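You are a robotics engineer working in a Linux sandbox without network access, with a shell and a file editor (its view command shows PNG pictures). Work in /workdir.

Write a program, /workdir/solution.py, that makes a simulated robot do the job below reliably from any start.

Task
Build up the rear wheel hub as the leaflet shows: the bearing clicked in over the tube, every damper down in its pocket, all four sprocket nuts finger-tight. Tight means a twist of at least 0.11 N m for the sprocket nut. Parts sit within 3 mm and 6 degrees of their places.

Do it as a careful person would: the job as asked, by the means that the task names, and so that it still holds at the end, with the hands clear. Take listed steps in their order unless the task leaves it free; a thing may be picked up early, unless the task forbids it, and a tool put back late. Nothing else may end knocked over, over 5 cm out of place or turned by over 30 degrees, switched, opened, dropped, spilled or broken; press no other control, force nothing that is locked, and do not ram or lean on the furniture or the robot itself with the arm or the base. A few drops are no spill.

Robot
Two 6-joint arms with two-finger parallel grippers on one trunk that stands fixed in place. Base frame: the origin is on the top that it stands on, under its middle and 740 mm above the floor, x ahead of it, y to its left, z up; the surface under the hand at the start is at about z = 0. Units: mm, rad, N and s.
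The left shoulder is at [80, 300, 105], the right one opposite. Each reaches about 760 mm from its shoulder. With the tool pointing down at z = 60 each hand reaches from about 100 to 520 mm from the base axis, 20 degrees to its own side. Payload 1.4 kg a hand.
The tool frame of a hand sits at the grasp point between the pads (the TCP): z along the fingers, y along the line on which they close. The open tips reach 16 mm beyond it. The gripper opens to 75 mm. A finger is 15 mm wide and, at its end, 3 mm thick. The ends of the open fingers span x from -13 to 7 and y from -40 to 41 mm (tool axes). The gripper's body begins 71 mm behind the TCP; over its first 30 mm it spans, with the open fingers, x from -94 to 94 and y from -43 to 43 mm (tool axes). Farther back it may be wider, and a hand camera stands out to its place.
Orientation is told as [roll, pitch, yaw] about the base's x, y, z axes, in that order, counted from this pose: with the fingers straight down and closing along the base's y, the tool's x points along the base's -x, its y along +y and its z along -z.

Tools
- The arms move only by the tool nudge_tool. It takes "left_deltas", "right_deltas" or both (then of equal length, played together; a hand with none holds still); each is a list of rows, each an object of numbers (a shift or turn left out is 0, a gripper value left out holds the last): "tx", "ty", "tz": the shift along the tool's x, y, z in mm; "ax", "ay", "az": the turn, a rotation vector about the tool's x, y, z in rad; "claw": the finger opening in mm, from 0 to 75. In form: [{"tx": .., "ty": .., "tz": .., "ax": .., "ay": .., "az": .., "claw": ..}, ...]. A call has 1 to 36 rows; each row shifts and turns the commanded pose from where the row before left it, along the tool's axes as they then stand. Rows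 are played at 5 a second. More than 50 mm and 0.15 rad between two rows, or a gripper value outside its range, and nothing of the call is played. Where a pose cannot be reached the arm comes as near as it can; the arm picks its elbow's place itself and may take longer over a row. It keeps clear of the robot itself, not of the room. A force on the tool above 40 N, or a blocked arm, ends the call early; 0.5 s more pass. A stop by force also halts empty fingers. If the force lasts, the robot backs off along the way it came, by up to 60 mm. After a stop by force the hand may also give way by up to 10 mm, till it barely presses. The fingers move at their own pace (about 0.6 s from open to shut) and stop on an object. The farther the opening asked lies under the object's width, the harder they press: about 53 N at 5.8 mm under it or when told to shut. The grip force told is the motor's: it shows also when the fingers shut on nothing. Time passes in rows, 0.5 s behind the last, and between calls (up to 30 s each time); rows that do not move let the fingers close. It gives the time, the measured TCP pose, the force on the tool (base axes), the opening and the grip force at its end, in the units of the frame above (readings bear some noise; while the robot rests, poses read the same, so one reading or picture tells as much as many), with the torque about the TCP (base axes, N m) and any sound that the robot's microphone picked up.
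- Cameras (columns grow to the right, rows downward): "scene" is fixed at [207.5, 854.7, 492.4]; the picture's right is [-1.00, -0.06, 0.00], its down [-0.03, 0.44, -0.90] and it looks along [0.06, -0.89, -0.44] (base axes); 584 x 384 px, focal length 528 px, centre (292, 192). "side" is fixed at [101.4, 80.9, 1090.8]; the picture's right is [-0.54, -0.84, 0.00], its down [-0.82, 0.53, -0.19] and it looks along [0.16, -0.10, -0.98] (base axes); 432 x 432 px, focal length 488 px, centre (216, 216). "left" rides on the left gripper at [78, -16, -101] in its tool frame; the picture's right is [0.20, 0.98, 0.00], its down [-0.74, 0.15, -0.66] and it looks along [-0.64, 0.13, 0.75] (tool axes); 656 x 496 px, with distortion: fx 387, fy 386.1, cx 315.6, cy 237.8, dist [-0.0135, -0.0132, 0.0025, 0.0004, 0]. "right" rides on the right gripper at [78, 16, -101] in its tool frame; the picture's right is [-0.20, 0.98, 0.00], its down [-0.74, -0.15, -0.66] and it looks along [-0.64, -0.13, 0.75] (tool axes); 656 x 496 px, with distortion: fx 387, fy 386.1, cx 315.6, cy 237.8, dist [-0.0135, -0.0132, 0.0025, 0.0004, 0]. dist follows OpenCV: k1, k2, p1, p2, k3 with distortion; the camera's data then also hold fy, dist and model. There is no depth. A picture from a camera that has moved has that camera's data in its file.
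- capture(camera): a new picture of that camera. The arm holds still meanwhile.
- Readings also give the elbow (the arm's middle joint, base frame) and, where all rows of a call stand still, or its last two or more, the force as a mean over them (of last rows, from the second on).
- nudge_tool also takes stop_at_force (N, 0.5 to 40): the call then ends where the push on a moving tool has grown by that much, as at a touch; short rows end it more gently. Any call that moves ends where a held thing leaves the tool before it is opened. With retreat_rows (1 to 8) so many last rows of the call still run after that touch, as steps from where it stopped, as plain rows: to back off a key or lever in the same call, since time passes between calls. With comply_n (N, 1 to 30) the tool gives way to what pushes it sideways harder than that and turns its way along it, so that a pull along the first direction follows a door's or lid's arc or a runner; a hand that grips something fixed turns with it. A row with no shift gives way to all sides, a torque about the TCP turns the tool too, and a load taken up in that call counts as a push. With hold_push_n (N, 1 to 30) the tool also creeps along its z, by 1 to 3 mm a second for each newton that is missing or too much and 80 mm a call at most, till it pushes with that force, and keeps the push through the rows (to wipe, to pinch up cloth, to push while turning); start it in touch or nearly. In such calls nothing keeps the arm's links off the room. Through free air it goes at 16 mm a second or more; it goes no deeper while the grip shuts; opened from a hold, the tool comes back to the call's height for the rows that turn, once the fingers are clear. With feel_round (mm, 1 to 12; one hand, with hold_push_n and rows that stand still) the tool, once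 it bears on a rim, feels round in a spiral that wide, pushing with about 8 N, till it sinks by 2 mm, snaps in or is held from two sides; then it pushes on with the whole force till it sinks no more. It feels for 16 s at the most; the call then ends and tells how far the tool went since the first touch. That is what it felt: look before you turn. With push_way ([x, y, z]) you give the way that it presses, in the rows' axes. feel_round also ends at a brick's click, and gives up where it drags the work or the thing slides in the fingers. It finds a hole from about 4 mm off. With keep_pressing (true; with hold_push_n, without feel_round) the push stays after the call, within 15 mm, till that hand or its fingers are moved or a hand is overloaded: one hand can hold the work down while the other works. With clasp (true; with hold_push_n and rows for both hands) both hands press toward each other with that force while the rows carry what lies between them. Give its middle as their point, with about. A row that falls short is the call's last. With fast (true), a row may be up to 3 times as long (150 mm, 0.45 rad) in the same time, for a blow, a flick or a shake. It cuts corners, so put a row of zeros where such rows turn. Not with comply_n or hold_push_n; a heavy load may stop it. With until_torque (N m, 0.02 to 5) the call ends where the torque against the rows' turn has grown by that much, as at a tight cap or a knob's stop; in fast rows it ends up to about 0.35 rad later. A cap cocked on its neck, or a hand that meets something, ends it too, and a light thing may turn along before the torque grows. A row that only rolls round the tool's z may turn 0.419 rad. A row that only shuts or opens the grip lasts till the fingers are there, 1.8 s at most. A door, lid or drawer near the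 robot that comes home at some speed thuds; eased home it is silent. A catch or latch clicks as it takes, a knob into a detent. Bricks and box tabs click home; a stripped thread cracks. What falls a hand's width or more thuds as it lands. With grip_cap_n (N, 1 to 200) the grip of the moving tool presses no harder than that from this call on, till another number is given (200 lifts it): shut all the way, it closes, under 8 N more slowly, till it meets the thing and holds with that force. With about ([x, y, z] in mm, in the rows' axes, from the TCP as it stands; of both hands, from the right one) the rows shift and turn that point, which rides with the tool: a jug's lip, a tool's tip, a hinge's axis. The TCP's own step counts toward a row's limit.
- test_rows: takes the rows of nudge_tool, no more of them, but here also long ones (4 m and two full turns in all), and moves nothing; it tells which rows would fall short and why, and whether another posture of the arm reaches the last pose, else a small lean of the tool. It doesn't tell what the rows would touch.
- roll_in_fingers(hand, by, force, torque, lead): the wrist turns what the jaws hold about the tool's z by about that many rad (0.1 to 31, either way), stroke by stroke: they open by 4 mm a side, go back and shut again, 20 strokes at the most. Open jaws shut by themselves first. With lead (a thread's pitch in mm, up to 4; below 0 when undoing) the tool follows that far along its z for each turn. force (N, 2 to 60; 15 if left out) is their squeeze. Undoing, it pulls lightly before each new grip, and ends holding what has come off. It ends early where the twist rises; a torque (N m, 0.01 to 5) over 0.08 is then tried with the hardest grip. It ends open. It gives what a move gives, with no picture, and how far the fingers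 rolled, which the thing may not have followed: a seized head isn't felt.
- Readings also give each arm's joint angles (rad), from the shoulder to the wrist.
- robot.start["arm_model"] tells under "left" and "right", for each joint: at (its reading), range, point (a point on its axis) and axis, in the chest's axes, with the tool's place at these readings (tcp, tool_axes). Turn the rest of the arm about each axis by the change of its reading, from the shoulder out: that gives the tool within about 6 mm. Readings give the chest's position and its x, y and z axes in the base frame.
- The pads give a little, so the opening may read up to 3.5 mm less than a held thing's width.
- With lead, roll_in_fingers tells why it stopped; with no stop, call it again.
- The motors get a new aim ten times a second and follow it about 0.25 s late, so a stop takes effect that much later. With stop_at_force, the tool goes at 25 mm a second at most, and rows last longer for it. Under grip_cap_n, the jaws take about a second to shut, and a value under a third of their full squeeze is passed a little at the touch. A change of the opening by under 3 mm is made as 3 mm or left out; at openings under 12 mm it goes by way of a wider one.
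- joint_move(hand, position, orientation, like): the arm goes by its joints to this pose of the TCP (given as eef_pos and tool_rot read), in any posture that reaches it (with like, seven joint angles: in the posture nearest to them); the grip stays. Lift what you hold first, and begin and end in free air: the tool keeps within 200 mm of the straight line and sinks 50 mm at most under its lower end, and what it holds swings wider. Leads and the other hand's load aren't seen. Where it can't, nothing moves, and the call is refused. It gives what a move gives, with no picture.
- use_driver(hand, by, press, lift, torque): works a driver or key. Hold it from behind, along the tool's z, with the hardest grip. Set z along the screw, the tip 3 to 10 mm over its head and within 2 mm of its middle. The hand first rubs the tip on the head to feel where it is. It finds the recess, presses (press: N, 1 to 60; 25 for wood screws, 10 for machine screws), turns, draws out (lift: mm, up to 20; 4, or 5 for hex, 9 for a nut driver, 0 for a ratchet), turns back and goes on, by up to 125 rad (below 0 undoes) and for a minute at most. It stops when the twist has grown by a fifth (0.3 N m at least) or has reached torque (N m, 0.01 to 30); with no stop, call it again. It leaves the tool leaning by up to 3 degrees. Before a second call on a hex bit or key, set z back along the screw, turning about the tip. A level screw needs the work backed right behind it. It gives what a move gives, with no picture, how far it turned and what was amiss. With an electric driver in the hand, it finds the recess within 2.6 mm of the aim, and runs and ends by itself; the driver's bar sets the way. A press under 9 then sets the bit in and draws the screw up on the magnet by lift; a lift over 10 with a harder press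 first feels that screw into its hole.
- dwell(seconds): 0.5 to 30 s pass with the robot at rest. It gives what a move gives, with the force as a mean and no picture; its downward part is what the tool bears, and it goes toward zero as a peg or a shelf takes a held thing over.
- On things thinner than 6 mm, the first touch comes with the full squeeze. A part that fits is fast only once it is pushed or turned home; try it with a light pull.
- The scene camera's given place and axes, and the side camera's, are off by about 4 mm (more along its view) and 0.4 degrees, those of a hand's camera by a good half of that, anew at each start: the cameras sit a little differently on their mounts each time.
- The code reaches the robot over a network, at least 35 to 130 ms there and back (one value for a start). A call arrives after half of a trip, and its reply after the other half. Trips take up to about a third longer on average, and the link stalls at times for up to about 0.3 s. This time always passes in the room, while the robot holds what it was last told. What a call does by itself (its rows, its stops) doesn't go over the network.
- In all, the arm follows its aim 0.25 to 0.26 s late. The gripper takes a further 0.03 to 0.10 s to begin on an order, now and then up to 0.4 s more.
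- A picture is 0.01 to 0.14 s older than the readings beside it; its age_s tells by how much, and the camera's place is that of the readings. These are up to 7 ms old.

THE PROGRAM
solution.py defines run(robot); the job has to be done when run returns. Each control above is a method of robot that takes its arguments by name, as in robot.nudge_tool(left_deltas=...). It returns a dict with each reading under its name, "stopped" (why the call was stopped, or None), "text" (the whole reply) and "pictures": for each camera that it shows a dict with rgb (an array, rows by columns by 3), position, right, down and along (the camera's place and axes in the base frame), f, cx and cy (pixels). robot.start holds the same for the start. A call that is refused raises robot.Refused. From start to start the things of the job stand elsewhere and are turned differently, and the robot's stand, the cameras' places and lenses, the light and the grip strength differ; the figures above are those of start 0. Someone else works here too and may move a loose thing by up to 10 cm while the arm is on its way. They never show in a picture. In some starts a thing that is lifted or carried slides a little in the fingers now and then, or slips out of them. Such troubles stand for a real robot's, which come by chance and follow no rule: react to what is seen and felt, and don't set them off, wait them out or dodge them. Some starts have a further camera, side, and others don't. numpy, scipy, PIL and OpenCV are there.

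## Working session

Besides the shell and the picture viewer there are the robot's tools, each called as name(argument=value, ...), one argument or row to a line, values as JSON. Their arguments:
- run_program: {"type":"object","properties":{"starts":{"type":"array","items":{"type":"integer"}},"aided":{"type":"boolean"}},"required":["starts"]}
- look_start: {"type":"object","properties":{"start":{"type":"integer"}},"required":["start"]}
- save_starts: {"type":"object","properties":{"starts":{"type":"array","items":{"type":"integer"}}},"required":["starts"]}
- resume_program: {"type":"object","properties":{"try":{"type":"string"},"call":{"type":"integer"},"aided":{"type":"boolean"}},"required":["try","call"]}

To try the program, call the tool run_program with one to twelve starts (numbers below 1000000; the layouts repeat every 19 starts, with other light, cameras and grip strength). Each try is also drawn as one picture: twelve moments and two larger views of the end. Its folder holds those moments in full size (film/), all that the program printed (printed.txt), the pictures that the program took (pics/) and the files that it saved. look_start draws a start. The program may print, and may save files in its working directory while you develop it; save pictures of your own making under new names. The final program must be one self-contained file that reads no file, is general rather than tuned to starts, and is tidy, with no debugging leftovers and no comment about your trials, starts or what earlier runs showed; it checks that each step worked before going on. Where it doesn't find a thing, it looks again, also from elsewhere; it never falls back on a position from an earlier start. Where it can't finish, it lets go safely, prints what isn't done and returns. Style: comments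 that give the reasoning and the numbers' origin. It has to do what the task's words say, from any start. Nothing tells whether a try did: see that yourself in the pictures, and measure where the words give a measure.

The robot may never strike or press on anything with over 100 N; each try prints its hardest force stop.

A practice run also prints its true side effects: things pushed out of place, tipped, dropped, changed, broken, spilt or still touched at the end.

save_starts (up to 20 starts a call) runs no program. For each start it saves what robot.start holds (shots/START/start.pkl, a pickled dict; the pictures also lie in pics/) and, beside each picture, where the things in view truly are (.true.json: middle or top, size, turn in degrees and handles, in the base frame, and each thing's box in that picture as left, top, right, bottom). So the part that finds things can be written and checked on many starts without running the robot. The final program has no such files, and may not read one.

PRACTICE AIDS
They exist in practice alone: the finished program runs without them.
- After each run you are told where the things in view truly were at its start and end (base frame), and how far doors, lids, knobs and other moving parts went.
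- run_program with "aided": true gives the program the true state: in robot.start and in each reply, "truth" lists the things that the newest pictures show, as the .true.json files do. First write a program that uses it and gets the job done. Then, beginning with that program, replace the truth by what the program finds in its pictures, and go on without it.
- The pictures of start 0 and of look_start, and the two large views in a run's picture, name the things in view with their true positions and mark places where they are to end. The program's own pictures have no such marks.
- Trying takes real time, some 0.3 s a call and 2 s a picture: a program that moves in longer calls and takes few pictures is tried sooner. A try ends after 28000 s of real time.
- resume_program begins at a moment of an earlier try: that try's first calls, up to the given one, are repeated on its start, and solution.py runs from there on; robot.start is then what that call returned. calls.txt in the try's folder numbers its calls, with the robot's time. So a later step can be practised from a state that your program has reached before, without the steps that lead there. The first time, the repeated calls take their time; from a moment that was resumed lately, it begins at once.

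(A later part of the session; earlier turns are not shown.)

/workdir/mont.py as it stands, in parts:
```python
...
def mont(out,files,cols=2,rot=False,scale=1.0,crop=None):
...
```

```bash
cd /workdir; cat src/20_vision.py; cat lib.py; cat mont.py
```

```text
# ---------------------------------------------------------------- solids and edges

class Solid:
    """A convex solid, held as the planes of its corners' hull."""

    def __init__(self, corners):
        self.corners = np.asarray(corners, float)
        planes = np.unique(ConvexHull(self.corners).equations.round(4), axis=0)
        self.normals, self.offsets = planes[:, :3], planes[:, 3]

    def distance(self, points):
        """Signed, and too small rather than too large near the solid's edges."""
        return (points @ self.normals.T + self.offsets).max(-1)

    def crossed(self, eye, points, grown=0.0, beyond=False):
        """Whether the sight line to each point (or on beyond it) passes through the solid."""
        start = self.normals @ eye + self.offsets - grown
        rate = (points - eye) @ self.normals.T
        along = -start / np.where(np.abs(rate) < 1e-9, 1e-9, rate)
        enters = np.where(rate < 0, along, 0).max(-1)
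        leaves = np.where(rate >= 0, along, np.inf).min(-1)
        return enters < (leaves if beyond else np.minimum(leaves, 1))


def ring_points(radius, z, count, phase=0.0):
    angles = phase + np.arange(count) * 2 * np.pi / count
    return np.stack([radius * np.cos(angles), radius * np.sin(angles), np.full(count, float(z))], 1)


def drum(radius, bottom, top, sides=20):
    return Solid(np.vstack([ring_points(radius, bottom, sides), ring_points(radius, top, sides)]))


def block(low, high):
    return Solid([[x, y, z] for x in (low[0], high[0]) for y in (low[1], high[1]) for z in (low[2], high[2])])


# An edge is an array of samples: point (3), tangent (3), and the way to its brighter side (3, or zeros).

def circle(radius, z, count, brighter=0, centre=(0, 0)):
    """brighter: +1 if the outside is brighter, -1 if the inside is."""
    out = ring_points(1.0, 0, count, np.pi / count)
    return np.hstack([radius * out + [*centre[:2], z], np.cross(Z, out), brighter * out])


def line(start, end, count, brighter=(0, 0, 0)):
    start, end = np.asarray(start, float), np.asarray(end, float)
    points = start + (end - start) * ((np.arange(count) + 0.5) / count)[:, None]
    return np.hstack([points, np.tile([*unit(end - start), *brighter], (count, 1))])


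def outline(corners, spacing, closed=True):
    ends = list(corners[1:]) + ([corners[0]] if closed else [])
    return np.vstack([line(a, b, max(1, round(np.linalg.norm(np.subtract(b, a)) / spacing)))
                      for a, b in zip(corners, ends)])


def carried(pose, edges):
    return np.hstack([apply(pose, edges[:, :3]), edges[:, 3:6] @ pose[:3, :3].T, edges[:, 6:] @ pose[:3, :3].T])


def fourfold(edges, phase=0.0):
    return np.vstack([carried(turn(Z, phase + k * np.pi / 2), edges) for k in range(4)])


class Shape:
    """What a thing looks like (edges) and the room that it takes (solids), in its own frame.

    flank: radius, bottom and top of a round side, whose outline depends on the eye.
    dark:  the thing is black, so that only its outline shows, and that as a step up in brightness.
    inner: edges of a dark thing that show none the less.
    """

    def __init__(self, edges, solids=(), flank=None, dark=False, inner=()):
        self.edges, self.solids, self.flank, self.dark = np.vstack(edges), list(solids), flank, dark
        self.inner = np.vstack(inner) if len(inner) else np.zeros((0, 9))

    def covers(self, eye, points, grown=0.0, beyond=False):
        hit = np.zeros(points.shape[:-1], bool)
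        for solid in self.solids:
            hit |= solid.crossed(eye, points, grown, beyond)
        return hit

    def seen_from(self, eye):
        edges = self.edges
        if self.flank and np.hypot(*eye[:2]) > 1.5 * self.flank[0]:
            radius, bottom, top = self.flank
            bearing, half = np.arctan2(eye[1], eye[0]), np.arccos(radius / np.hypot(*eye[:2]))
            feet = [radius * np.array([np.cos(a), np.sin(a)]) for a in (bearing - half, bearing + half)]
            count = int((top - bottom) / 2 * np.hypot(*eye[:2]) / np.linalg.norm(eye)) + 1
            edges = np.vstack([edges] + [line([*foot, bottom], [*foot, top], count) for foot in feet])
        if self.dark:
            across = unit(np.cross(edges[:, 3:6], edges[:, :3] - eye))
            left, right = (self.covers(eye, edges[:, :3] + way * across, beyond=True) for way in (0.35, -0.35))
            edges = np.hstack([edges[:, :6], across * np.where(left, -1, 1)[:, None]])[left != right]
            return np.vstack([edges, self.inner[~self.covers(eye, self.inner[:, :3], -0.15)]])
        return edges[~self.covers(eye, edges[:, :3], -0.15)]


# ---------------------------------------------------------------- pictures

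def camera_pose(picture):
    pose = shift(*picture["position"])
    pose[:3, :3] = Rotation.from_matrix(np.array([picture[k] for k in ("right", "down", "along")]).T).as_matrix()
    return pose


class View:
    """A picture, the pose of its camera, and what is known to stand in the way: (shape, pose) pairs."""

    def __init__(self, picture, pose, screens=()):
        self.rgb, self.pose, self.screens = picture["rgb"], pose, list(screens)
        self.focal = np.array([picture["f"], picture.get("fy", picture["f"])])
        self.centre = np.array([picture["cx"], picture["cy"]])
        self.distortion = np.array(picture.get("dist", np.zeros(5)), float)
        # The square root evens out the contrast of edges in light and in shade.
        self.tone = cv2.GaussianBlur(np.sqrt(self.rgb.astype(np.float32) / 255 + 0.01), (0, 0), 0.8)
        self.slopes = [cv2.Sobel(self.tone, -1, *order) / 8 for order in ((1, 0), (0, 1))]
        self.faint = max(0.006, 2.5 * float(np.median(np.linalg.norm(self.slopes[0][::4, ::4], axis=2))))

    def pixels(self, points):
        local = apply(inverse(self.pose), points)
        x, y = np.moveaxis(np.clip(local[..., :2] / np.maximum(local[..., 2:], 1), -1.6, 1.6), -1, 0)
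        k1, k2, p1, p2, k3 = self.distortion
        r2 = x * x + y * y
        radial = 1 + r2 * (k1 + r2 * (k2 + r2 * k3))
        bent = [x * radial + 2 * p1 * x * y + p2 * (r2 + 2 * x * x), y * radial + p1 * (r2 + 2 * y * y) + 2 * p2 * x * y]
        return np.stack(bent, -1) * self.focal + self.centre

    def rays(self, pixels):
        matrix = np.array([[self.focal[0], 0, self.centre[0]], [0, self.focal[1], self.centre[1]], [0, 0, 1]])
        flat = cv2.undistortPoints(np.asarray(pixels, float).reshape(-1, 1, 2), matrix, self.distortion)[:, 0]
        return np.c_[flat, np.ones(len(flat))] @ self.pose[:3, :3].T

    def on_level(self, pixels, z):
        rays = self.rays(pixels)
        return place(self.pose) + rays * ((z - self.pose[2, 3]) / np.minimum(rays[:, 2], -1e-3))[:, None]

    def framed(self, pixels):
        # The gripper's body fills the picture's lowest fifth.
        height, width = self.rgb.shape[:2]
        return (pixels > 3).all(-1) & (pixels[..., 0] < width - 4) & (pixels[..., 1] < 0.77 * height)

    def shows(self, points, grown=0.8, beyond=False):
        eye = place(self.pose)
        clear = self.framed(self.pixels(points)) & ((points - eye) @ self.pose[:3, 2] > 30)
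        for shape, pose in self.screens:
            back = inverse(pose)
            clear &= ~shape.covers(apply(back, eye), apply(back, points), grown, beyond)
        return clear

    def sample(self, image, pixels):
        rows = pixels.reshape(-1, pixels.shape[-2], 2).astype(np.float32)
        return cv2.remap(image, rows, None, cv2.INTER_LINEAR).reshape(*pixels.shape[:-1], -1)

    def edges_of(self, shape, pose):
        """The shape's edge samples that this view should show, in the shape's frame."""
        edges = shape.seen_from(apply(inverse(pose), place(self.pose)))
        return edges[self.shows(apply(pose, edges[:, :3]))]

    def trace(self, edges):
        """Pixels, normals and polarity (1: brighter along the normal, 0: not known) of edge samples."""
        pixels = self.pixels(edges[:, :3])
        normals = unit(self.pixels(edges[:, :3] + 0.1 * edges[:, 3:6]) - pixels)[:, ::-1] * [-1, 1]
        side = ((self.pixels(edges[:, :3] + 0.1 * edges[:, 6:]) - pixels) * normals).sum(1)
        return pixels, normals * np.where(side < 0, -1, 1)[:, None], np.abs(side) > 1e-6

    def contrast(self, pixels, normals, polar):
        """The slope of the picture across each edge sample at several pixels: (samples, pixels)."""
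        slope = sum(self.sample(self.slopes[k], pixels) * normals[:, None, k:k + 1] for k in (0, 1))
        return np.linalg.norm(slope, axis=2) * (~polar[:, None] | (slope.sum(2) > 0))

    def match(self, edges, reach):
        """Seeks each sample's edge along its normal: (found pixels, normals, whether found)."""
        pixels, normals, polar = self.trace(edges)
        steps = np.arange(-reach - 1, reach + 1.01, 0.5)
        slope = self.contrast(pixels[:, None] + normals[:, None] * steps[:, None], normals, polar)
        peaks = (slope[:, 1:-1] >= slope[:, :-2]) & (slope[:, 1:-1] > slope[:, 2:])
        merit = np.sqrt(slope[:, 1:-1]) * peaks * np.exp(-(steps[1:-1] / reach) ** 2)
        best, rows = merit.argmax(1) + 1, np.arange(len(edges))
        before, top, after = (slope[rows, best + k] for k in (-1, 0, 1))
        offset = steps[best] + 0.25 * (before - after) / np.minimum(before - 2 * top + after, -1e-9)
        return pixels + normals * offset[:, None], normals, (merit.max(1) > 0) & (top > self.faint)

    def slide(self, edges, reach, stride=1.0):
        """Slides the edges' picture over the view: (best mean contrast from 0 to 1, its shift in pixels)."""
        pixels, normals, polar = self.trace(edges)
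        steps = np.arange(-reach, reach + 0.01, stride)
        shifts = np.stack(np.meshgrid(steps, steps), -1).reshape(-1, 2)
        slope = self.contrast(pixels[:, None] + shifts, normals, polar)
        merit = (slope / (slope + 3 * self.faint)).mean(0)
        return merit.max(), shifts[merit.argmax()]


class Fit:
    """A shape's pose refined until its edges lie on those of one or more views.

    spread: how far the pose may lie from expected, as a 6 x 6 covariance or as six deviations
    (turns about, then shifts along the world's axes). reaches: the search width of each round, in pixels.
    Afterwards share is the part of the expected edge samples that were found within a pixel.
    """

    def __init__(self, shape, pose, views, spread, reaches=(5, 3, 2, 2), expected=None):
        spread = np.asarray(spread, float)
        prior = np.linalg.inv(spread) if spread.ndim == 2 else np.diag(spread ** -2.0)
        expected = pose if expected is None else expected
        self.shape, self.pose, self.share, self.count, self.information = shape, pose, 0.0, 0, np.zeros((6, 6))
        for reach in reaches:
            matches, wanted = [], 0
            for view in views:
                edges = view.edges_of(shape, self.pose)
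                wanted += len(edges)
                if len(edges):
                    pixels, normals, found = view.match(carried(self.pose, edges), reach)
                    matches.append((view, edges[found, :3], pixels[found], normals[found]))
            if sum(len(match[1]) for match in matches) < 6:
                self.share, self.count = 0.0, 0
                return
            for _ in range(3):
                errors, rates = map(np.concatenate, zip(*(self.linearised(*match) for match in matches)))
                # Cauchy weights. Neighbouring samples err alike, so each counts as good to 1 px only.
                weights = 1 / (1 + (errors / max(0.5, reach / 4)) ** 2)
                self.information = rates.T @ (rates * weights[:, None])
                pull = rates.T @ (weights * errors) + prior @ difference(self.pose, expected)
                self.pose = moved(self.pose, -np.linalg.solve(self.information + prior, pull))
            self.count = float(np.exp(-errors ** 2).sum())
            self.share = self.count / wanted

    def linearised(self, view, points, pixels, normals):
        points = apply(self.pose, points)
        local = apply(inverse(view.pose), points)
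        gain = normals * view.focal / local[:, 2:]
        rate = np.c_[gain, -(gain * local[:, :2]).sum(1) / local[:, 2]] @ view.pose[:3, :3].T
        return ((view.pixels(points) - pixels) * normals).sum(1), np.c_[np.cross(points - place(self.pose), rate), rate]


def slid(shape, pose, view, reach, stride=1.0, level=True):
    """The pose shifted to where the shape's edges suit the view best: (merit, pose).

    It is shifted along its own level, or else square to the line of sight.
    """
    edges = carried(pose, view.edges_of(shape, pose))
    if len(edges) < 8:
        return 0.0, pose
    merit, by = view.slide(edges, reach, stride)
    middle, eye = edges[:, :3].mean(0), place(view.pose)
    pixel = view.pixels(middle) + by
    there = view.on_level(pixel, middle[2])[0] if level else eye + unit(view.rays(pixel)[0]) * np.linalg.norm(middle - eye)
    return merit, shift(*(there - middle)) @ pose


# dev: loads all src parts into this namespace
import glob,pickle,json,time
for _f in sorted(glob.glob('/workdir/src/[1-9]*.py')): exec(compile(open(_f).read(),_f,'exec'))
np.set_printoptions(suppress=True,linewidth=200,precision=2)
from mont import mont
def tool_of(p,R):
    T=shift(*p); T[:3,:3]=R; return T
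def dots(v,edges,sc=2,col=(0,255,0),im=None,gm=1):
    if im is None: im=cv2.resize((255*(v.rgb[:,:,::-1]/255)**gm).astype(np.uint8),None,fx=sc,fy=sc,interpolation=cv2.INTER_CUBIC)
    if len(edges):
      for u in (v.pixels(edges[:,:3])+.5)*sc-.5:
        if abs(u).max()<5000: cv2.circle(im,(int(round(u[0]*16)),int(round(u[1]*16))),12,col,-1,cv2.LINE_AA,4)
    return im
def overlay(v,shape,pose,sc=2,col=(0,255,0),im=None,gm=1): return dots(v,carried(pose,v.edges_of(shape,pose)),sc,col,im,gm)
def around(v,im,p,sc,half):
    u=(v.pixels(np.array(p,float))*sc).astype(int); h=int(half*sc); b=cv2.copyMakeBorder(im,3000,3000,3000,3000,0) if (u<h).any() or u[0]+h>im.shape[1] or u[1]+h>im.shape[0] else None
    if b is not None: u=np.clip(u,-2000,3000)+3000; im=b
    return im[u[1]-h:u[1]+h,u[0]-h:u[0]+h].copy()
def shape_ba(make,g0,items,spread,reaches,gsd):
    """items: list of [views, pose, expected]; refines shared shape parameters g and poses"""
    g=np.array(g0,float); P6=np.diag(np.array(spread,float)**-2.)
    for reach in reaches:
        H=np.diag(np.array(gsd,float)**-2.); b=H@(g-g0); keep=[]; shares=[]
        for it in items:
            views,pose,exp=it[:3]; A=P6.copy(); bx=P6@difference(pose,exp); B=np.zeros((6,len(g)))
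            for v in views:
                full=make(g,v); eye=apply(inverse(pose),place(v.pose)); E=v.edges_of(full,pose)
                if len(E)<3: continue
                d=np.linalg.norm(E[:,None,:3]-full.edges[None,:,:3],axis=2) if len(full.inner)==0 else np.linalg.norm(E[:,None,:3]-np.vstack([full.edges,full.inner])[None,:,:3],axis=2)
                idx=d.argmin(1); ok=d.min(1)<1e-6; E=E[ok]; idx=idx[ok]
                px,n,found=v.match(carried(pose,E),reach); f=Fit.__new__(Fit); f.pose=pose
                e,J=f.linearised(v,E[found,:3],px[found],n[found]); w=1/(1+(e/max(.5,reach/4))**2); shares.append(np.exp(-e**2).sum()/len(E))
                Jg=[]
                for j in range(len(g)):
                    s2=make(g+np.eye(len(g))[j]*.01,v); Jg.append((f.linearised(v,np.vstack([s2.edges,s2.inner])[idx][found,:3],px[found],n[found])[0]-e)/.01)
                Jg=np.array(Jg).T; A+=J.T@(J*w[:,None]); bx+=J.T@(w*e); B+=J.T@(Jg*w[:,None]); H+=Jg.T@(Jg*w[:,None]); b+=Jg.T@(w*e)
            Ai=np.linalg.inv(A); H-=B.T@Ai@B; b-=B.T@Ai@bx; keep.append((Ai,B,bx))
        dg=-np.linalg.solve(H,b); g=g+dg
        for it,(Ai,B,bx) in zip(items,keep): it[1]=moved(it[1],-Ai@(bx+B@dg))
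    print('share',np.mean(shares).round(2),np.min(shares).round(2),g)
    return g
import cv2,sys,numpy as np
def mont(out,files,cols=2,rot=False,scale=1.0,crop=None):
    ims=[]
    for f in files:
        im=cv2.imread(f) if isinstance(f,str) else f
        if crop: im=im[crop[1]:crop[3],crop[0]:crop[2]]
        if rot: im=im[::-1,::-1]
        im=np.ascontiguousarray(im)
        if scale!=1: im=cv2.resize(im,None,fx=scale,fy=scale,interpolation=cv2.INTER_CUBIC if scale>1 else cv2.INTER_AREA)
        if isinstance(f,str): cv2.putText(im,f.split('/')[-1][:-4],(3,14),0,0.5,(0,255,255),1)
        ims.append(im)
    h=max(i.shape[0] for i in ims); w=max(i.shape[1] for i in ims)
    ims=[cv2.copyMakeBorder(i,0,h-i.shape[0],0,w-i.shape[1],0) for i in ims]
    while len(ims)%cols: ims.append(np.zeros_like(ims[0]))
    cv2.imwrite(out,np.vstack([np.hstack(ims[i:i+cols]) for i in range(0,len(ims),cols)]))
```

```bash
cd /workdir; cat fg3.py; cat base1.py; cat em2.py; ls runs runs/005_start0 start0 start0/pics; cat tr.py
```

```text
from lib import *
from base1 import rpy
D=pickle.load(open('runs/005_start0/data.pkl','rb'))['shots']
KB=[11,0,-15,-30]; KF=[12,2,-10,-27,-45]
g0=np.array([-6.,-15.5,-26,-37, 2.2,4,6.2,13,20.7, 15, 8.5])
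def make(g,v):
    l=[]; h=v.w/2
    for s in (-1,1):
        if h>26 or (s==v.side and h>15):
          for i in range(3): l.append(line([g[i],s*h,KB[i]],[g[i+1],s*h,KB[i+1]],8,(-1,0,1)))
        for i in range(4): l.append(line([g[10],s*(h+g[4+i]),KF[i]],[g[10],s*(h+g[5+i]),KF[i+1]],8,(0,s,0)))
        l.append(line([6,s*(h+.6),g[9]],[6,s*(h+1.4),g[9]],4,(0,0,1)))
    return Shape(l)
items=[]
def mk(pic,p,R,w,h):
    v=View(pic,inverse(tool_of(p,R))@camera_pose(pic)); v.w=w; v.side=1 if h=='left' else -1; return v
for s in range(19):
    d=pickle.load(open(f'shots/{s}/start.pkl','rb'))
    for h in ('left','right'):
        v=mk(d['pictures'][h],d[h+'_eef_pos'],rpy(*d[h+'_tool_rot']),75,h); vs=[v]
        if s==0: vs+=[mk(x['pic'],x['p'],x['R'],x['w'],h) for x in D[:10] if x['hand']==h]
        for u in vs: u.pose=v.pose
        m,T=slid(make(g0,v),np.eye(4),v,22,level=False)
        T=Fit(make(g0,v),T,[v],[.004]*3+[3]*3,(6,4,3),np.eye(4)).pose
        items.append([vs,T,np.eye(4)])
g=shape_ba(make,g0,items,[.005]*3+[2]*3,(4,3,2,2,2,2),[2]*11)
Xs=np.array([difference(it[1],np.eye(4)) for it in items])*[1000,1000,1000,1,1,1]
print(Xs[::2].mean(0),Xs[1::2].mean(0),Xs.std(0)); print(Xs[:4])
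ims=[]
for i,j in ((0,0),(1,3),(9,0)):
    v=items[i][0][j]; ims.append(overlay(v,make(g,v),items[i][1])[260:700,260:1060])
mont('v/a.png',ims,3,scale=.8)
import numpy as np, cv2, pickle
from scipy.spatial.transform import Rotation as Rot
np.set_printoptions(suppress=True,linewidth=200)
R0=np.diag([-1.,1,-1])
def rpy(r,p,y): return Rot.from_euler('xyz',[r,p,y]).as_matrix()@R0
def rv(v): return Rot.from_rotvec(v).as_matrix()
def Rx(a): c,s=np.cos(a),np.sin(a); return np.array([[1,0,0],[0,c,-s],[0,s,c]])
def Ry(a): c,s=np.cos(a),np.sin(a); return np.array([[c,0,s],[0,1,0],[-s,0,c]])
def Rz(a): c,s=np.cos(a),np.sin(a); return np.array([[c,-s,0],[s,c,0],[0,0,1]])
LO=np.array([-2.58,-1.535,0.035,-1.535,-1.535,-2.059]); HI=np.array([2.58,2.059,3.054,1.535,1.535,2.059])
UP,FORE,BEND,WR,TZ,TX=264.0,252.24,0.2402,74.1,166.2,44.2
def q6(side,q):
    return np.array([-side*q[0],q[1],q[3],q[4],side*(q[5]-np.pi/2),side*q[6]])
def fk(side,q):
    A=Rz(q[0]); a=q[1]; b=a+q[2]-BEND; c=a+q[2]+q[3]
    W=np.array([60,300*side,105.])+A@np.array([20+UP*np.sin(a)+FORE*np.sin(b)+WR*np.sin(c),0,UP*np.cos(a)+FORE*np.cos(b)+WR*np.cos(c)])
    R=A@Ry(c-np.pi)@Rx(q[4])@Rz(q[5])@R0
    return W+R@[TX,0,TZ],R
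def ik(side,p,R):
    W=np.array(p)-R@[TX,0,TZ]-[60,300*side,105.]
    q0=np.arctan2(W[1],W[0]); M=Rz(-q0)@R@R0
    q4=-np.arcsin(np.clip(M[1,2],-1,1)); pit=np.arctan2(M[0,2],M[2,2]); q5=np.arctan2(M[1,0],M[1,1])
    c=pit+np.pi; r=np.hypot(W[0],W[1])-20-WR*np.sin(c); z=W[2]-WR*np.cos(c)
    k=(r*r+z*z-UP**2-FORE**2)/(2*UP*FORE)
    if abs(k)>1: return None
    e=np.arccos(k); a=np.arctan2(r,z)-np.arctan2(FORE*np.sin(e),UP+FORE*np.cos(e))
    return np.array([q0,a,e+BEND,c-a-e-BEND,q4,q5])
def ok(q,m=0.02): return q is not None and np.all(q>LO+m) and np.all(q<HI-m) and q[2]>0.35
class Arm:
    def __init__(s,robot,hand):
        s.robot=robot; s.hand=hand; s.side=1 if hand=='left' else -1; s.take(robot.start); s.cp=s.p.copy(); s.cR=s.R.copy(); s.log=[]
    def take(s,r):
        s.r=r; h=s.hand
        s.p=np.array(r[h+'_eef_pos'],float); s.R=rpy(*r[h+'_tool_rot']); s.q=q6(s.side,r[h+'_joint angles'])
        s.F=np.array(r[h+'_contact_force']); s.T=np.array(r[h+'_ft_torque']); s.w=r[h+'_gripper_width']
    def play(s,poses,claw=None,show=True,**kw):
        rows=[]; p,R=s.cp,s.cR
        for p1,R1 in poses:
            t=R.T@(p1-p); a=Rot.from_matrix(R.T@R1).as_rotvec()
            rows.append({k:float(v) for k,v in zip(('tx','ty','tz','ax','ay','az'),[*t,*a])}); p,R=p1,R1
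        if claw is not None: rows[0]['claw']=claw
        for i in range(0,len(rows),36):
            r=s.robot.nudge_tool(**{s.hand+'_deltas':rows[i:i+36]},**kw)
        s.cp,s.cR=np.array(p,float),R; s.take(r)
        if r['stopped'] or 'out of reach' in r['text']:
            print('!!',r['stopped'],[l for l in r['text'].split('\n') if 'reach' in l]); s.cp,s.cR=s.p.copy(),s.R.copy()
        s.log.append(dict(cp=s.cp,cR=s.cR,p=s.p,R=s.R,q=s.q,F=s.F,T=s.T,t=r['time_s']))
        if show: print(s.hand[0],r['time_s'],'cmd',s.cp.round(1),'err',(s.p-s.cp).round(1),'rot',np.degrees(Rot.from_matrix(s.R@s.cR.T).as_rotvec()).round(1),'F',s.F,'dq',((s.q-ik(s.side,s.cp,s.cR))*1000).round(0))
        return r
    def line(s,p,R=None,step=40,**kw):
        R=s.cR if R is None else R; p=np.array(p,float); v=Rot.from_matrix(s.cR.T@R).as_rotvec()
        n=max(1,int(np.ceil(max(np.linalg.norm(p-s.cp)/step,np.linalg.norm(v)/0.13))))
        return s.play([(s.cp+(p-s.cp)*i/n,s.cR@rv(v*i/n)) for i in range(1,n+1)],**kw)
    def goq(s,q,**kw):
        q0=ik(s.side,s.cp,s.cR); n=1
        while True:
            P=[fk(s.side,q0+(q-q0)*i/n) for i in range(n+1)]
            if all(np.linalg.norm(a[0]-b[0])<42 and Rot.from_matrix(a[1].T@b[1]).magnitude()<0.14 for a,b in zip(P,P[1:])): break
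            n+=1
        return s.play(P[1:],**kw)
def lean(side,p,yaw,tilt):
    az=np.arctan2(p[1]-300*side,p[0]-60)
    return rv(-tilt*np.array([-np.sin(az),np.cos(az),0]))@Rz(az+yaw)@R0
from ef import *
from scipy.optimize import least_squares
out,G=pickle.load(open('runs/X3.pkl','rb'))
def grav(q):
    a=q[1]; b=a+q[2]-BEND; c=a+q[2]+q[3]
    t3=0.8*np.sin(c)*200+0.8*20; t2=t3+1.6*FORE*np.sin(b); t1=t2+2.8*UP*np.sin(a)
    return np.array([t1,t2,t3])/1000
groups=dict(off=6,bt=3,br=3,ct=3,cr=3,gain=6,grav=3,len=3,fr=6)
def pred(o,side,P):
    q=o['q']+P['off']*.05+P['gain']*.02*(o['q']-[0,.43,1.27,1.44,0,0]); q[1:4]+=P['grav']*.02*grav(o['q'])
    p,R=fk(side,q); B=np.array([60,300*side,105.]); A=rv(P['br']*.05)
    p=B+A@(p-B)+P['bt']*15; R=A@R
    mp=o['R'].T@(o['pc0']-o['p']); mR=o['R'].T@o['Rc0']
    return p+R@(mp+P['ct']*3),R@rv(P['cr']*.01)@mR
for use in (['off','ct','cr'],['off','bt','ct','cr'],['off','bt','br','ct','cr'],['off','bt','ct','cr','grav'],['off','bt','br','ct','cr','grav'],['off','bt','br','ct','cr','grav','gain']):
  print(use)
  for hub in ((315,10),(315,60)):
   for hand,side in (('right',-1),('left',1)):
    O=[o for o in out if o['hub']==hub and o['hand']==hand and o['n']>160]
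    def un(x):
        P={k:np.zeros(n) for k,n in groups.items()}; i=0
        for k in use: P[k]=x[i:i+groups[k]]; i+=groups[k]
        return P
    def res(x,raw=False):
        P=un(x); r=[]
        for o in O:
            p,R=pred(o,side,P); a=np.array([0,-30,150.])
            r.append(np.r_[(p+R@a)-(o['pc']+o['Rc']@a),Rot.from_matrix(R@o['Rc'].T).as_rotvec()*150])
        return np.array(r) if raw else np.r_[np.ravel(r),x*.3]
    x=least_squares(res,np.zeros(sum(groups[k] for k in use))).x; r=res(x,True)
    print('  ',hub[1],hand,len(O),'rms',r.std(0).round(2), {k:v.round(2).tolist() for k,v in un(x).items() if k in use} if len(use)==6 else '')
runs:
002_start0
003_start0
003_start1
004_start0
004_start0_X.pkl
004_start1
004_start1_X.pkl
005_start0
X2.pkl
X3.pkl

runs/005_start0:
calls.txt
data.pkl
film
film.png
pics
printed.txt
solution.py

start0:
pics

start0/pics:
000_left.json
000_left.png
000_right.json
000_right.png
000_scene.json
000_scene.png
000_side.json
000_side.png
import json,glob,numpy as np
def truth(s):
    out={}
    for f in glob.glob(f'/workdir/shots/{s}/pics/*.true.json'):
        for t in json.load(open(f))['things']:
            out[(t['name'],tuple(t['centre']))]=t
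    return sorted(out.values(),key=lambda t:t['name'])
if __name__=='__main__':
  for s in range(19):
    print('---',s)
    short={'black rubber damper':'D','sprocket nut':'N','long distance tube':'TUBE','sprocket carrier':'CAR','gold sprocket':'SPR','short black axle collar':'COL','orange wheel bearing':'BRG','rear wheel hub':'HUB','hub parts board':'BOARD'}
    l=[]
    for t in truth(s):
        if t['name'] in short:
            l.append('%s(%d,%d,%d y%d%s)'%(short[t['name']],*t['centre'],t.get('yaw',0),' t%d'%t['tilt'] if t.get('tilt') else ''))
        elif 'shirt' not in t['name']: l.append(str(t))
    print(' '.join(l))
```

View /workdir/start0/pics/000_scene.png

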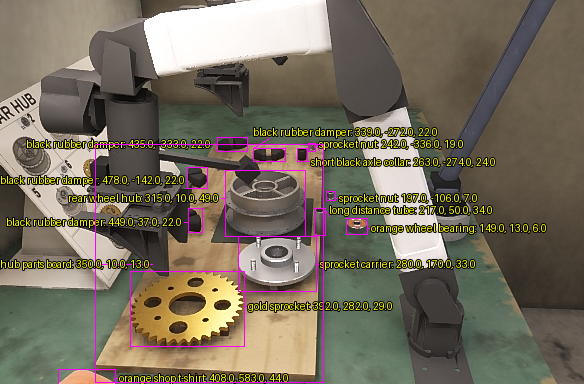

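View /workdir/start0/pics/000_side.png

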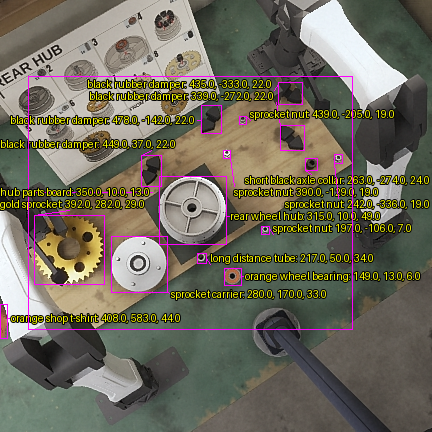

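```bash
cd /workdir; python3 tr.py; cat shots/0/pics/000_side.true.json | head -c 1500; cat > t1.py <<'E'
from lib import *
D=pickle.load(open('runs/005_start0/data.pkl','rb'))['shots']
ims=[D[i]['pic']['rgb'][:,:,::-1] for i in range(13,19)]
ims=[(255*(im/255)**.6).astype(np.uint8)[0:380,80:560] for im in ims]
mont('v/a.png',ims,3,rot=True)
E
python3 t1.py
```

```text
--- 0
D(478,-142,22 y29) D(449,37,22 y-144) D(339,-272,22 y-81) D(435,-333,22 y110) SPR(392,282,29 y-90) BOARD(350,10,13 y-90) TUBE(217,50,34 y-81) BRG(149,13,6 y-129) HUB(315,10,49 y-90) COL(263,-274,24 y-95) CAR(280,170,33 y-90) N(390,-129,19 y40) N(439,-205,19 y172) N(197,-106,7 y-58) N(242,-336,19 y88)
--- 1
D(463,2,22 y144) D(430,-95,22 y-2) D(328,-197,22 y109) D(256,-323,17 y-67 t25) SPR(392,332,29 y-90) BOARD(350,60,13 y-90) TUBE(185,-19,22 y-82) BRG(148,-94,6 y-161) HUB(315,60,49 y-90) COL(180,-202,12 y69) CAR(280,220,33 y-90) N(319,-135,19 y179) N(377,-51,19 y-150) N(203,97,7 y-133) N(417,-330,7 y-48)
--- 2
D(431,-15,22 y162) D(448,-117,22 y-152) D(445,-228,22 y149) D(307,-295,22 y-122) SPR(392,332,29 y-90) {'name': 'hub leaflet', 'centre': [628.0, 82.0, 133.0], 'size': [420.0, 193.0, 265.0], 'yaw': -90.0, 'tilt': 0, 'foot_top_z': [0.0, 265.0], 'box': [-32, 216, 275, 508]} BOARD(350,60,13 y-90) TUBE(158,65,22 y-9) BRG(127,-122,6 y-49) HUB(315,60,49 y-90) COL(223,-241,24 y-22) CAR(280,220,33 y-90) N(323,-109,19 y165) N(422,146,19 y130) N(119,-3,7 y-15) N(299,-231,19 y25)
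--- 3
D(395,-152,22 y80) D(452,125,22 y-143) D(312,-286,22 y34) D(411,-238,22 y-152) SPR(392,332,29 y-90) {'name': 'hub leaflet', 'centre': [622.0, -48.0, 133.0], 'size': [420.0, 193.0, 265.0], 'yaw': -91.0, 'tilt': 0, 'foot_top_z': [0.0, 265.0], 'box': [-32, 173, 111, 506]} BOARD(350,60,13 y-90) TUBE(260,-179,34 y53) BRG(196,-139,6 y105) HUB(315,60,49 y-90) COL(232,-274,24 y103) CAR(280,220,33 y-90) N(291,-117,19 y6) N(124,-184,7 y-138) N(477,-292,19 y-113)
--- 4
D(451,-82,22 y-175) D(444,-199,22 y-81) D(478,-393,22 y82) D(444,-476,16 y-105 t24) SPR(392,182,29 y-90) {'name': 'hub leaflet', 'centre': [619.0, -135.0, 133.0], 'size': [420.0, 193.0, 265.0], 'yaw': -87.0, 'tilt': 0, 'foot_top_z': [0.0, 265.0], 'box': [-32, 171, 36, 329]} BOARD(350,-90,13 y-90) TUBE(179,-45,9 y90 t90) BRG(109,-122,6 y-48) HUB(315,-90,49 y-90) COL(234,-347,24 y61) CAR(280,70,33 y-90) N(197,-205,7 y68) N(286,-386,19 y149)
--- 5
D(463,129,22 y-34) D(495,-188,17 y-6 t35) D(283,-247,22 y160) D(375,-375,17 y112 t22) SPR(392,282,29 y-90) BOARD(350,10,13 y-90) TUBE(178,-86,22 y-45) BRG(119,-36,6 y-120) HUB(315,10,49 y-90) COL(152,-260,12 y-69) CAR(280,170,33 y-90) N(293,-93,19 y42) N(460,50,19 y-12) N(153,16,7 y-100) N(484,-334,19 y-142)
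--- 6
D(426,-86,22 y96) D(300,-101,22 y162) D(412,-202,22 y-90) D(415,-291,22 y-44) SPR(392,332,29 y-90) {'name': 'hub leaflet', 'centre': [627.0, 71.0, 133.0], 'size': [420.0, 193.0, 265.0], 'yaw': -89.0, 'tilt': 0, 'foot_top_z': [0.0, 265.0], 'box': [-32, 172, 266, 508]} BOARD(350,60,13 y-90) TUBE(175,-115,22 y116) BRG(224,-163,18 y-161) HUB(315,60,49 y-90) COL(197,-256,12 y27) CAR(280,220,33 y-90) N(499,-14,8 y-12 t101) N(428,172,19 y-175) N(169,20,7 y-124) N(504,-184,7 y-61)
--- 7
D(461,5,22 y-55) D(299,-205,22 y12) D(480,-290,22 y121) D(308,-335,22 y169) SPR(392,282,29 y-90) BOARD(350,10,13 y-90) TUBE(185,-161,9 y90 t90) BRG(198,-20,12 y81 t21) HUB(315,10,49 y-90) COL(204,-261,12 y142) CAR(280,170,33 y-90) N(305,-137,19 y170) N(422,-69,19 y-31) N(103,-39,7 y161) N(350,-256,19 y-70)
--- 8
D(316,-225,22 y2) D(428,-89,22 y-22) D(415,-374,22 y29) D(234,-415,21 y3 t19) SPR(342,232,29 y-90) BOARD(300,-40,13 y-90) TUBE(137,-184,22 y159) BRG(221,-172,18 y138) HUB(265,-40,49 y-90) COL(142,-328,12 y116) CAR(230,120,33 y-90) N(353,119,19 y-137) N(386,16,19 y94) N(133,-64,7 y45) N(287,-386,19 y4)
--- 9
D(462,-95,22 y-50) D(412,-186,22 y90) D(412,-252,22 y-90) D(359,-350,22 y92) SPR(392,282,29 y-90) BOARD(350,10,13 y-90) TUBE(342,-222,34 y-73) BRG(223,-101,18 y140) HUB(315,10,49 y-90) COL(273,-279,24 y-73) CAR(280,170,33 y-90) N(474,32,19 y71) N(481,105,19 y149) N(115,-198,7 y-15) N(487,-384,7 y-42)
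--- 10
D(495,107,17 y-4 t36) D(310,-54,22 y114) D(283,-222,19 y177 t16) D(404,-232,10 y65) SPR(392,432,29 y-90) {'name': 'hub leaflet', 'centre': [623.0, 179.0, 133.0], 'size': [420.0, 193.0, 265.0], 'yaw': -90.0, 'tilt': 0, 'foot_top_z': [0.0, 265.0], 'box': [-32, 174, 377, 508]} BOARD(350,160,13 y-90) TUBE(183,35,22 y89) BRG(198,-41,12 y1 t21) HUB(315,160,49 y-90) COL(257,-139,24 y69) CAR(280,320,33 y-90) N(506,208,8 y-3 t101) N(378,27,19 y-14) N(140,76,7 y-170) N(204,-209,8 y75 t97)
--- 11
D(448,32,22 y-72) D(463,-119,22 y-129) D(499,-248,17 y25 t23) D(389,-303,22 y14) SPR(392,332,29 y-90) {'name': 'hub leaflet', 'centre': [625.0, 60.0, 133.0], 'size': [420.0, 193.0, 265.0], 'yaw': -90.0, 'tilt': 0, 'foot_top_z': [0.0, 265.0], 'box': [-32, 194, 243, 508]} BOARD(350,60,13 y-90) TUBE(150,-120,22 y-130) BRG(101,24,6 y-102) HUB(315,60,49 y-90) COL(233,-279,24 y-116) CAR(280,220,33 y-90) N(479,-58,19 y86) N(330,-37,19 y176) N(123,-73,7 y179) N(289,-269,19 y-4)
--- 12
D(317,-168,22 y-14) D(460,46,22 y-80) D(469,-240,22 y174) D(383,-287,22 y79) SPR(392,332,29 y-90) {'name': 'hub leaflet', 'centre': [620.0, 44.0, 133.0], 'size': [420.0, 193.0, 265.0], 'yaw': -91.0, 'tilt': 0, 'foot_top_z': [0.0, 265.0], 'box': [-32, 249, 241, 508]} BOARD(350,60,13 y-90) TUBE(152,-115,22 y-136) BRG(199,-140,12 y-90 t22) HUB(315,60,49 y-90) COL(244,-273,24 y79) CAR(280,220,33 y-90) N(462,148,19 y62) N(499,-330,7 y105)
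--- 13
D(480,-66,22 y179) D(412,-136,22 y90) D(385,-214,22 y-173) D(453,-331,17 y-147 t14) SPR(392,332,29 y-90) {'name': 'hub leaflet', 'centre': [625.0, 60.0, 133.0], 'size': [420.0, 193.0, 265.0], 'yaw': -90.0, 'tilt': 0, 'foot_top_z': [0.0, 265.0], 'box': [-32, 188, 253, 508]} BOARD(350,60,13 y-90) TUBE(179,98,22 y-96) BRG(129,-28,6 y-112) HUB(315,60,49 y-90) COL(280,-252,24 y178) CAR(280,220,33 y-90) N(500,26,7 y-75) N(412,72,19 y174) N(201,45,7 y111) N(439,-265,19 y62)
--- 14
D(388,-122,22 y38) D(460,1,22 y-118) D(291,-301,22 y-171) D(449,-274,22 y114) SPR(392,332,29 y-90) {'name': 'hub leaflet', 'centre': [616.0, 62.0, 133.0], 'size': [420.0, 193.0, 265.0], 'yaw': -89.0, 'tilt': 0, 'foot_top_z': [0.0, 265.0], 'box': [-32, 196, 242, 508]} BOARD(350,60,13 y-90) TUBE(182,-61,22 y26) BRG(201,-163,13 y-42 t24) HUB(315,60,49 y-90) COL(224,-215,24 y-21) CAR(280,220,33 y-90) N(477,121,19 y-34) N(473,-128,19 y-76) N(255,-60,19 y9) N(337,-307,19 y-85)
--- 15
D(434,-2,22 y-149) D(412,-236,22 y90) D(505,-356,16 y-32 t19) D(274,-430,17 y149 t18) SPR(392,232,29 y-90) BOARD(350,-40,13 y-90) TUBE(218,-106,34 y20) BRG(137,-48,6 y50) HUB(315,-40,49 y-90) COL(184,-348,12 y111) CAR(280,120,33 y-90) N(471,-110,19 y117) N(309,-221,19 y93) N(236,-194,19 y23) N(292,-355,19 y-68)
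--- 16
D(392,-5,22 y134) D(259,-246,22 y175) D(249,-426,16 y-114 t22) D(439,-432,10 y109) SPR(342,232,29 y-90) BOARD(300,-40,13 y-90) TUBE(127,-103,9 y91 t90) BRG(89,-64,6 y94) HUB(265,-40,49 y-90) COL(227,-318,24 y169) CAR(230,120,33 y-90) N(384,84,19 y-7) N(384,-117,19 y-101) N(120,7,7 y161) N(454,-285,7 y-91)
--- 17
D(472,72,22 y36) D(402,-154,22 y-111) D(359,-327,15 y89 t25) D(268,-286,22 y-95) SPR(392,332,29 y-90) {'name': 'hub leaflet', 'centre': [625.0, 60.0, 133.0], 'size': [420.0, 193.0, 265.0], 'yaw': -90.0, 'tilt': 0, 'foot_top_z': [0.0, 265.0], 'box': [-32, 233, 254, 508]} BOARD(350,60,13 y-90) TUBE(176,36,22 y174) BRG(169,95,6 y-136) HUB(315,60,49 y-90) COL(170,-223,12 y178) CAR(280,220,33 y-90) N(483,-108,19 y170) N(499,-157,7 y-162) N(183,-112,7 y-29) N(377,-283,19 y-22)
--- 18
D(498,6,19 y-19 t52) D(373,-153,22 y-163) D(270,-319,18 y113 t30) D(475,-202,22 y-57) SPR(392,332,29 y-90) {'name': 'hub leaflet', 'centre': [625.0, 60.0, 133.0], 'size': [420.0, 193.0, 265.0], 'yaw': -90.0, 'tilt': 0, 'foot_top_z': [0.0, 265.0], 'box': [-32, 178, 257, 508]} BOARD(350,60,13 y-90) TUBE(179,89,22 y-57) BRG(143,-27,6 y71) HUB(315,60,49 y-90) COL(186,-231,11 y90 t90) CAR(280,220,33 y-90) N(460,-94,19 y-4) N(381,-82,19 y-72) N(231,-146,19 y-27) N(442,-332,7 y88)
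{"time_s": 0.0, "things": [{"name": "long distance tube", "centre": [217.0, 50.0, 34.0], "size": [19.0, 19.0, 44.0], "yaw": -81.0, "tilt": 0, "foot_top_z": [12.0, 56.0], "box": [197, 253, 206, 263]}, {"name": "black rubber damper", "centre": [478.0, -142.0, 22.0], "size": [34.0, 74.0, 20.0], "yaw": 29.0, "tilt": 0, "foot_top_z": [12.0, 32.0], "box": [201, 105, 221, 133]}, {"name": "black rubber damper", "centre": [449.0, 37.0, 22.0], "size": [34.0, 74.0, 20.0], "yaw": -144.0, "tilt": 0, "foot_top_z": [12.0, 32.0], "box": [141, 155, 161, 186]}, {"name": "black rubber damper", "centre": [339.0, -272.0, 22.0], "size": [34.0, 74.0, 20.0], "yaw": -81.0, "tilt": 0, "foot_top_z": [12.0, 32.0], "box": [280, 125, 304, 150]}, {"name": "black rubber damper", "centre": [435.0, -333.0, 22.0], "size": [34.0, 74.0, 20.0], "yaw": 110.0, "tilt": 0, "foot_top_z": [12.0, 32.0], "box": [278, 82, 302, 104]}, {"name": "sprocket carrier", "centre": [280.0, 170.0, 33.0], "size": [120.0, 120.0, 41.0], "yaw": -90.0, "tilt": 0, "foot_top_z": [12.0, 53.0], "box": [111, 236, 167, 292]}, {"name": "gold sprocket", "centre": [392.0, 282.0, 29.0], "size": [149.0, 149.0, 6.0], "yaw": -90.0, "tilt": 0, "foot_top_z": [26.0, 32.0], "box": [34, 215, 104, 284]}, {"name": "short black axle collar", "centre": [263.0, -274.0, 24.0], "size": [22.0, 21.0, 24.0], "yaw": -95.0, "tilt": 0, "foot_top_z": [12.0, 36.0], "box": [305, 158, 317, 170]}, {"name": "orange wheel bearing", "centre": [149.0, 13.0, 6.0], "size": [37.0
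```

View /workdir/v/a.png

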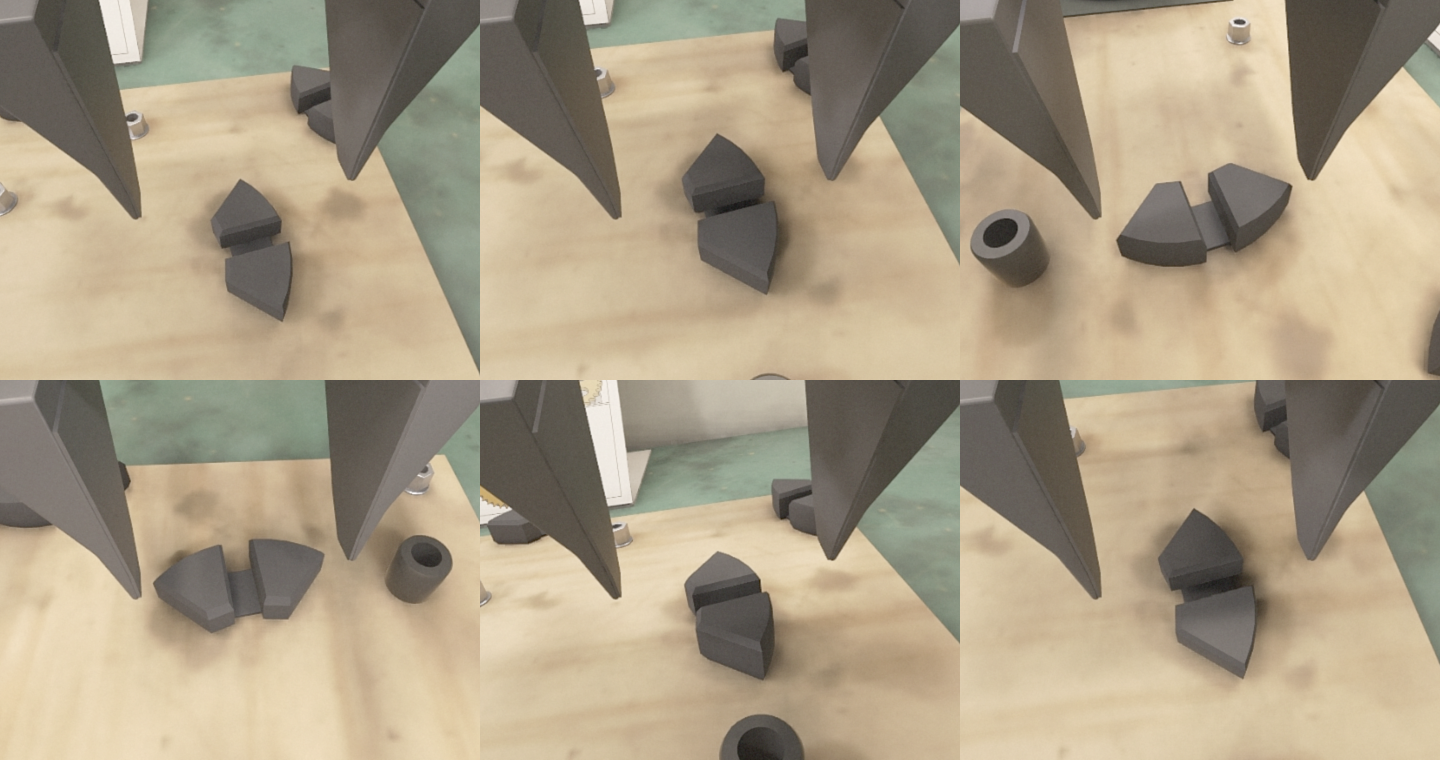

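```bash
cd /workdir; cat > t1.py <<'E'
from lib import *
D=pickle.load(open('runs/005_start0/data.pkl','rb'))['shots']
def crop(i,c,h=110,g=.5):
    im=D[i]['pic']['rgb'][::-1,::-1,::-1]
    im=im[116:496,96:576]
    im=cv2.copyMakeBorder(im,200,200,200,200,0)[c[1]-h+200:c[1]+h+200,c[0]-h+200:c[0]+h+200]
    im=np.clip((im.astype(float)-35)*2.8,0,255).astype(np.uint8)
    return cv2.resize(im,None,fx=3,fy=3,interpolation=cv2.INTER_CUBIC)
ims=[crop(15,(245,215)),crop(16,(240,205)),crop(17,(250,235)),crop(18,(250,215))]
mont('v/a.png',ims,2)
E
python3 t1.py
```

```text
(no output)
```

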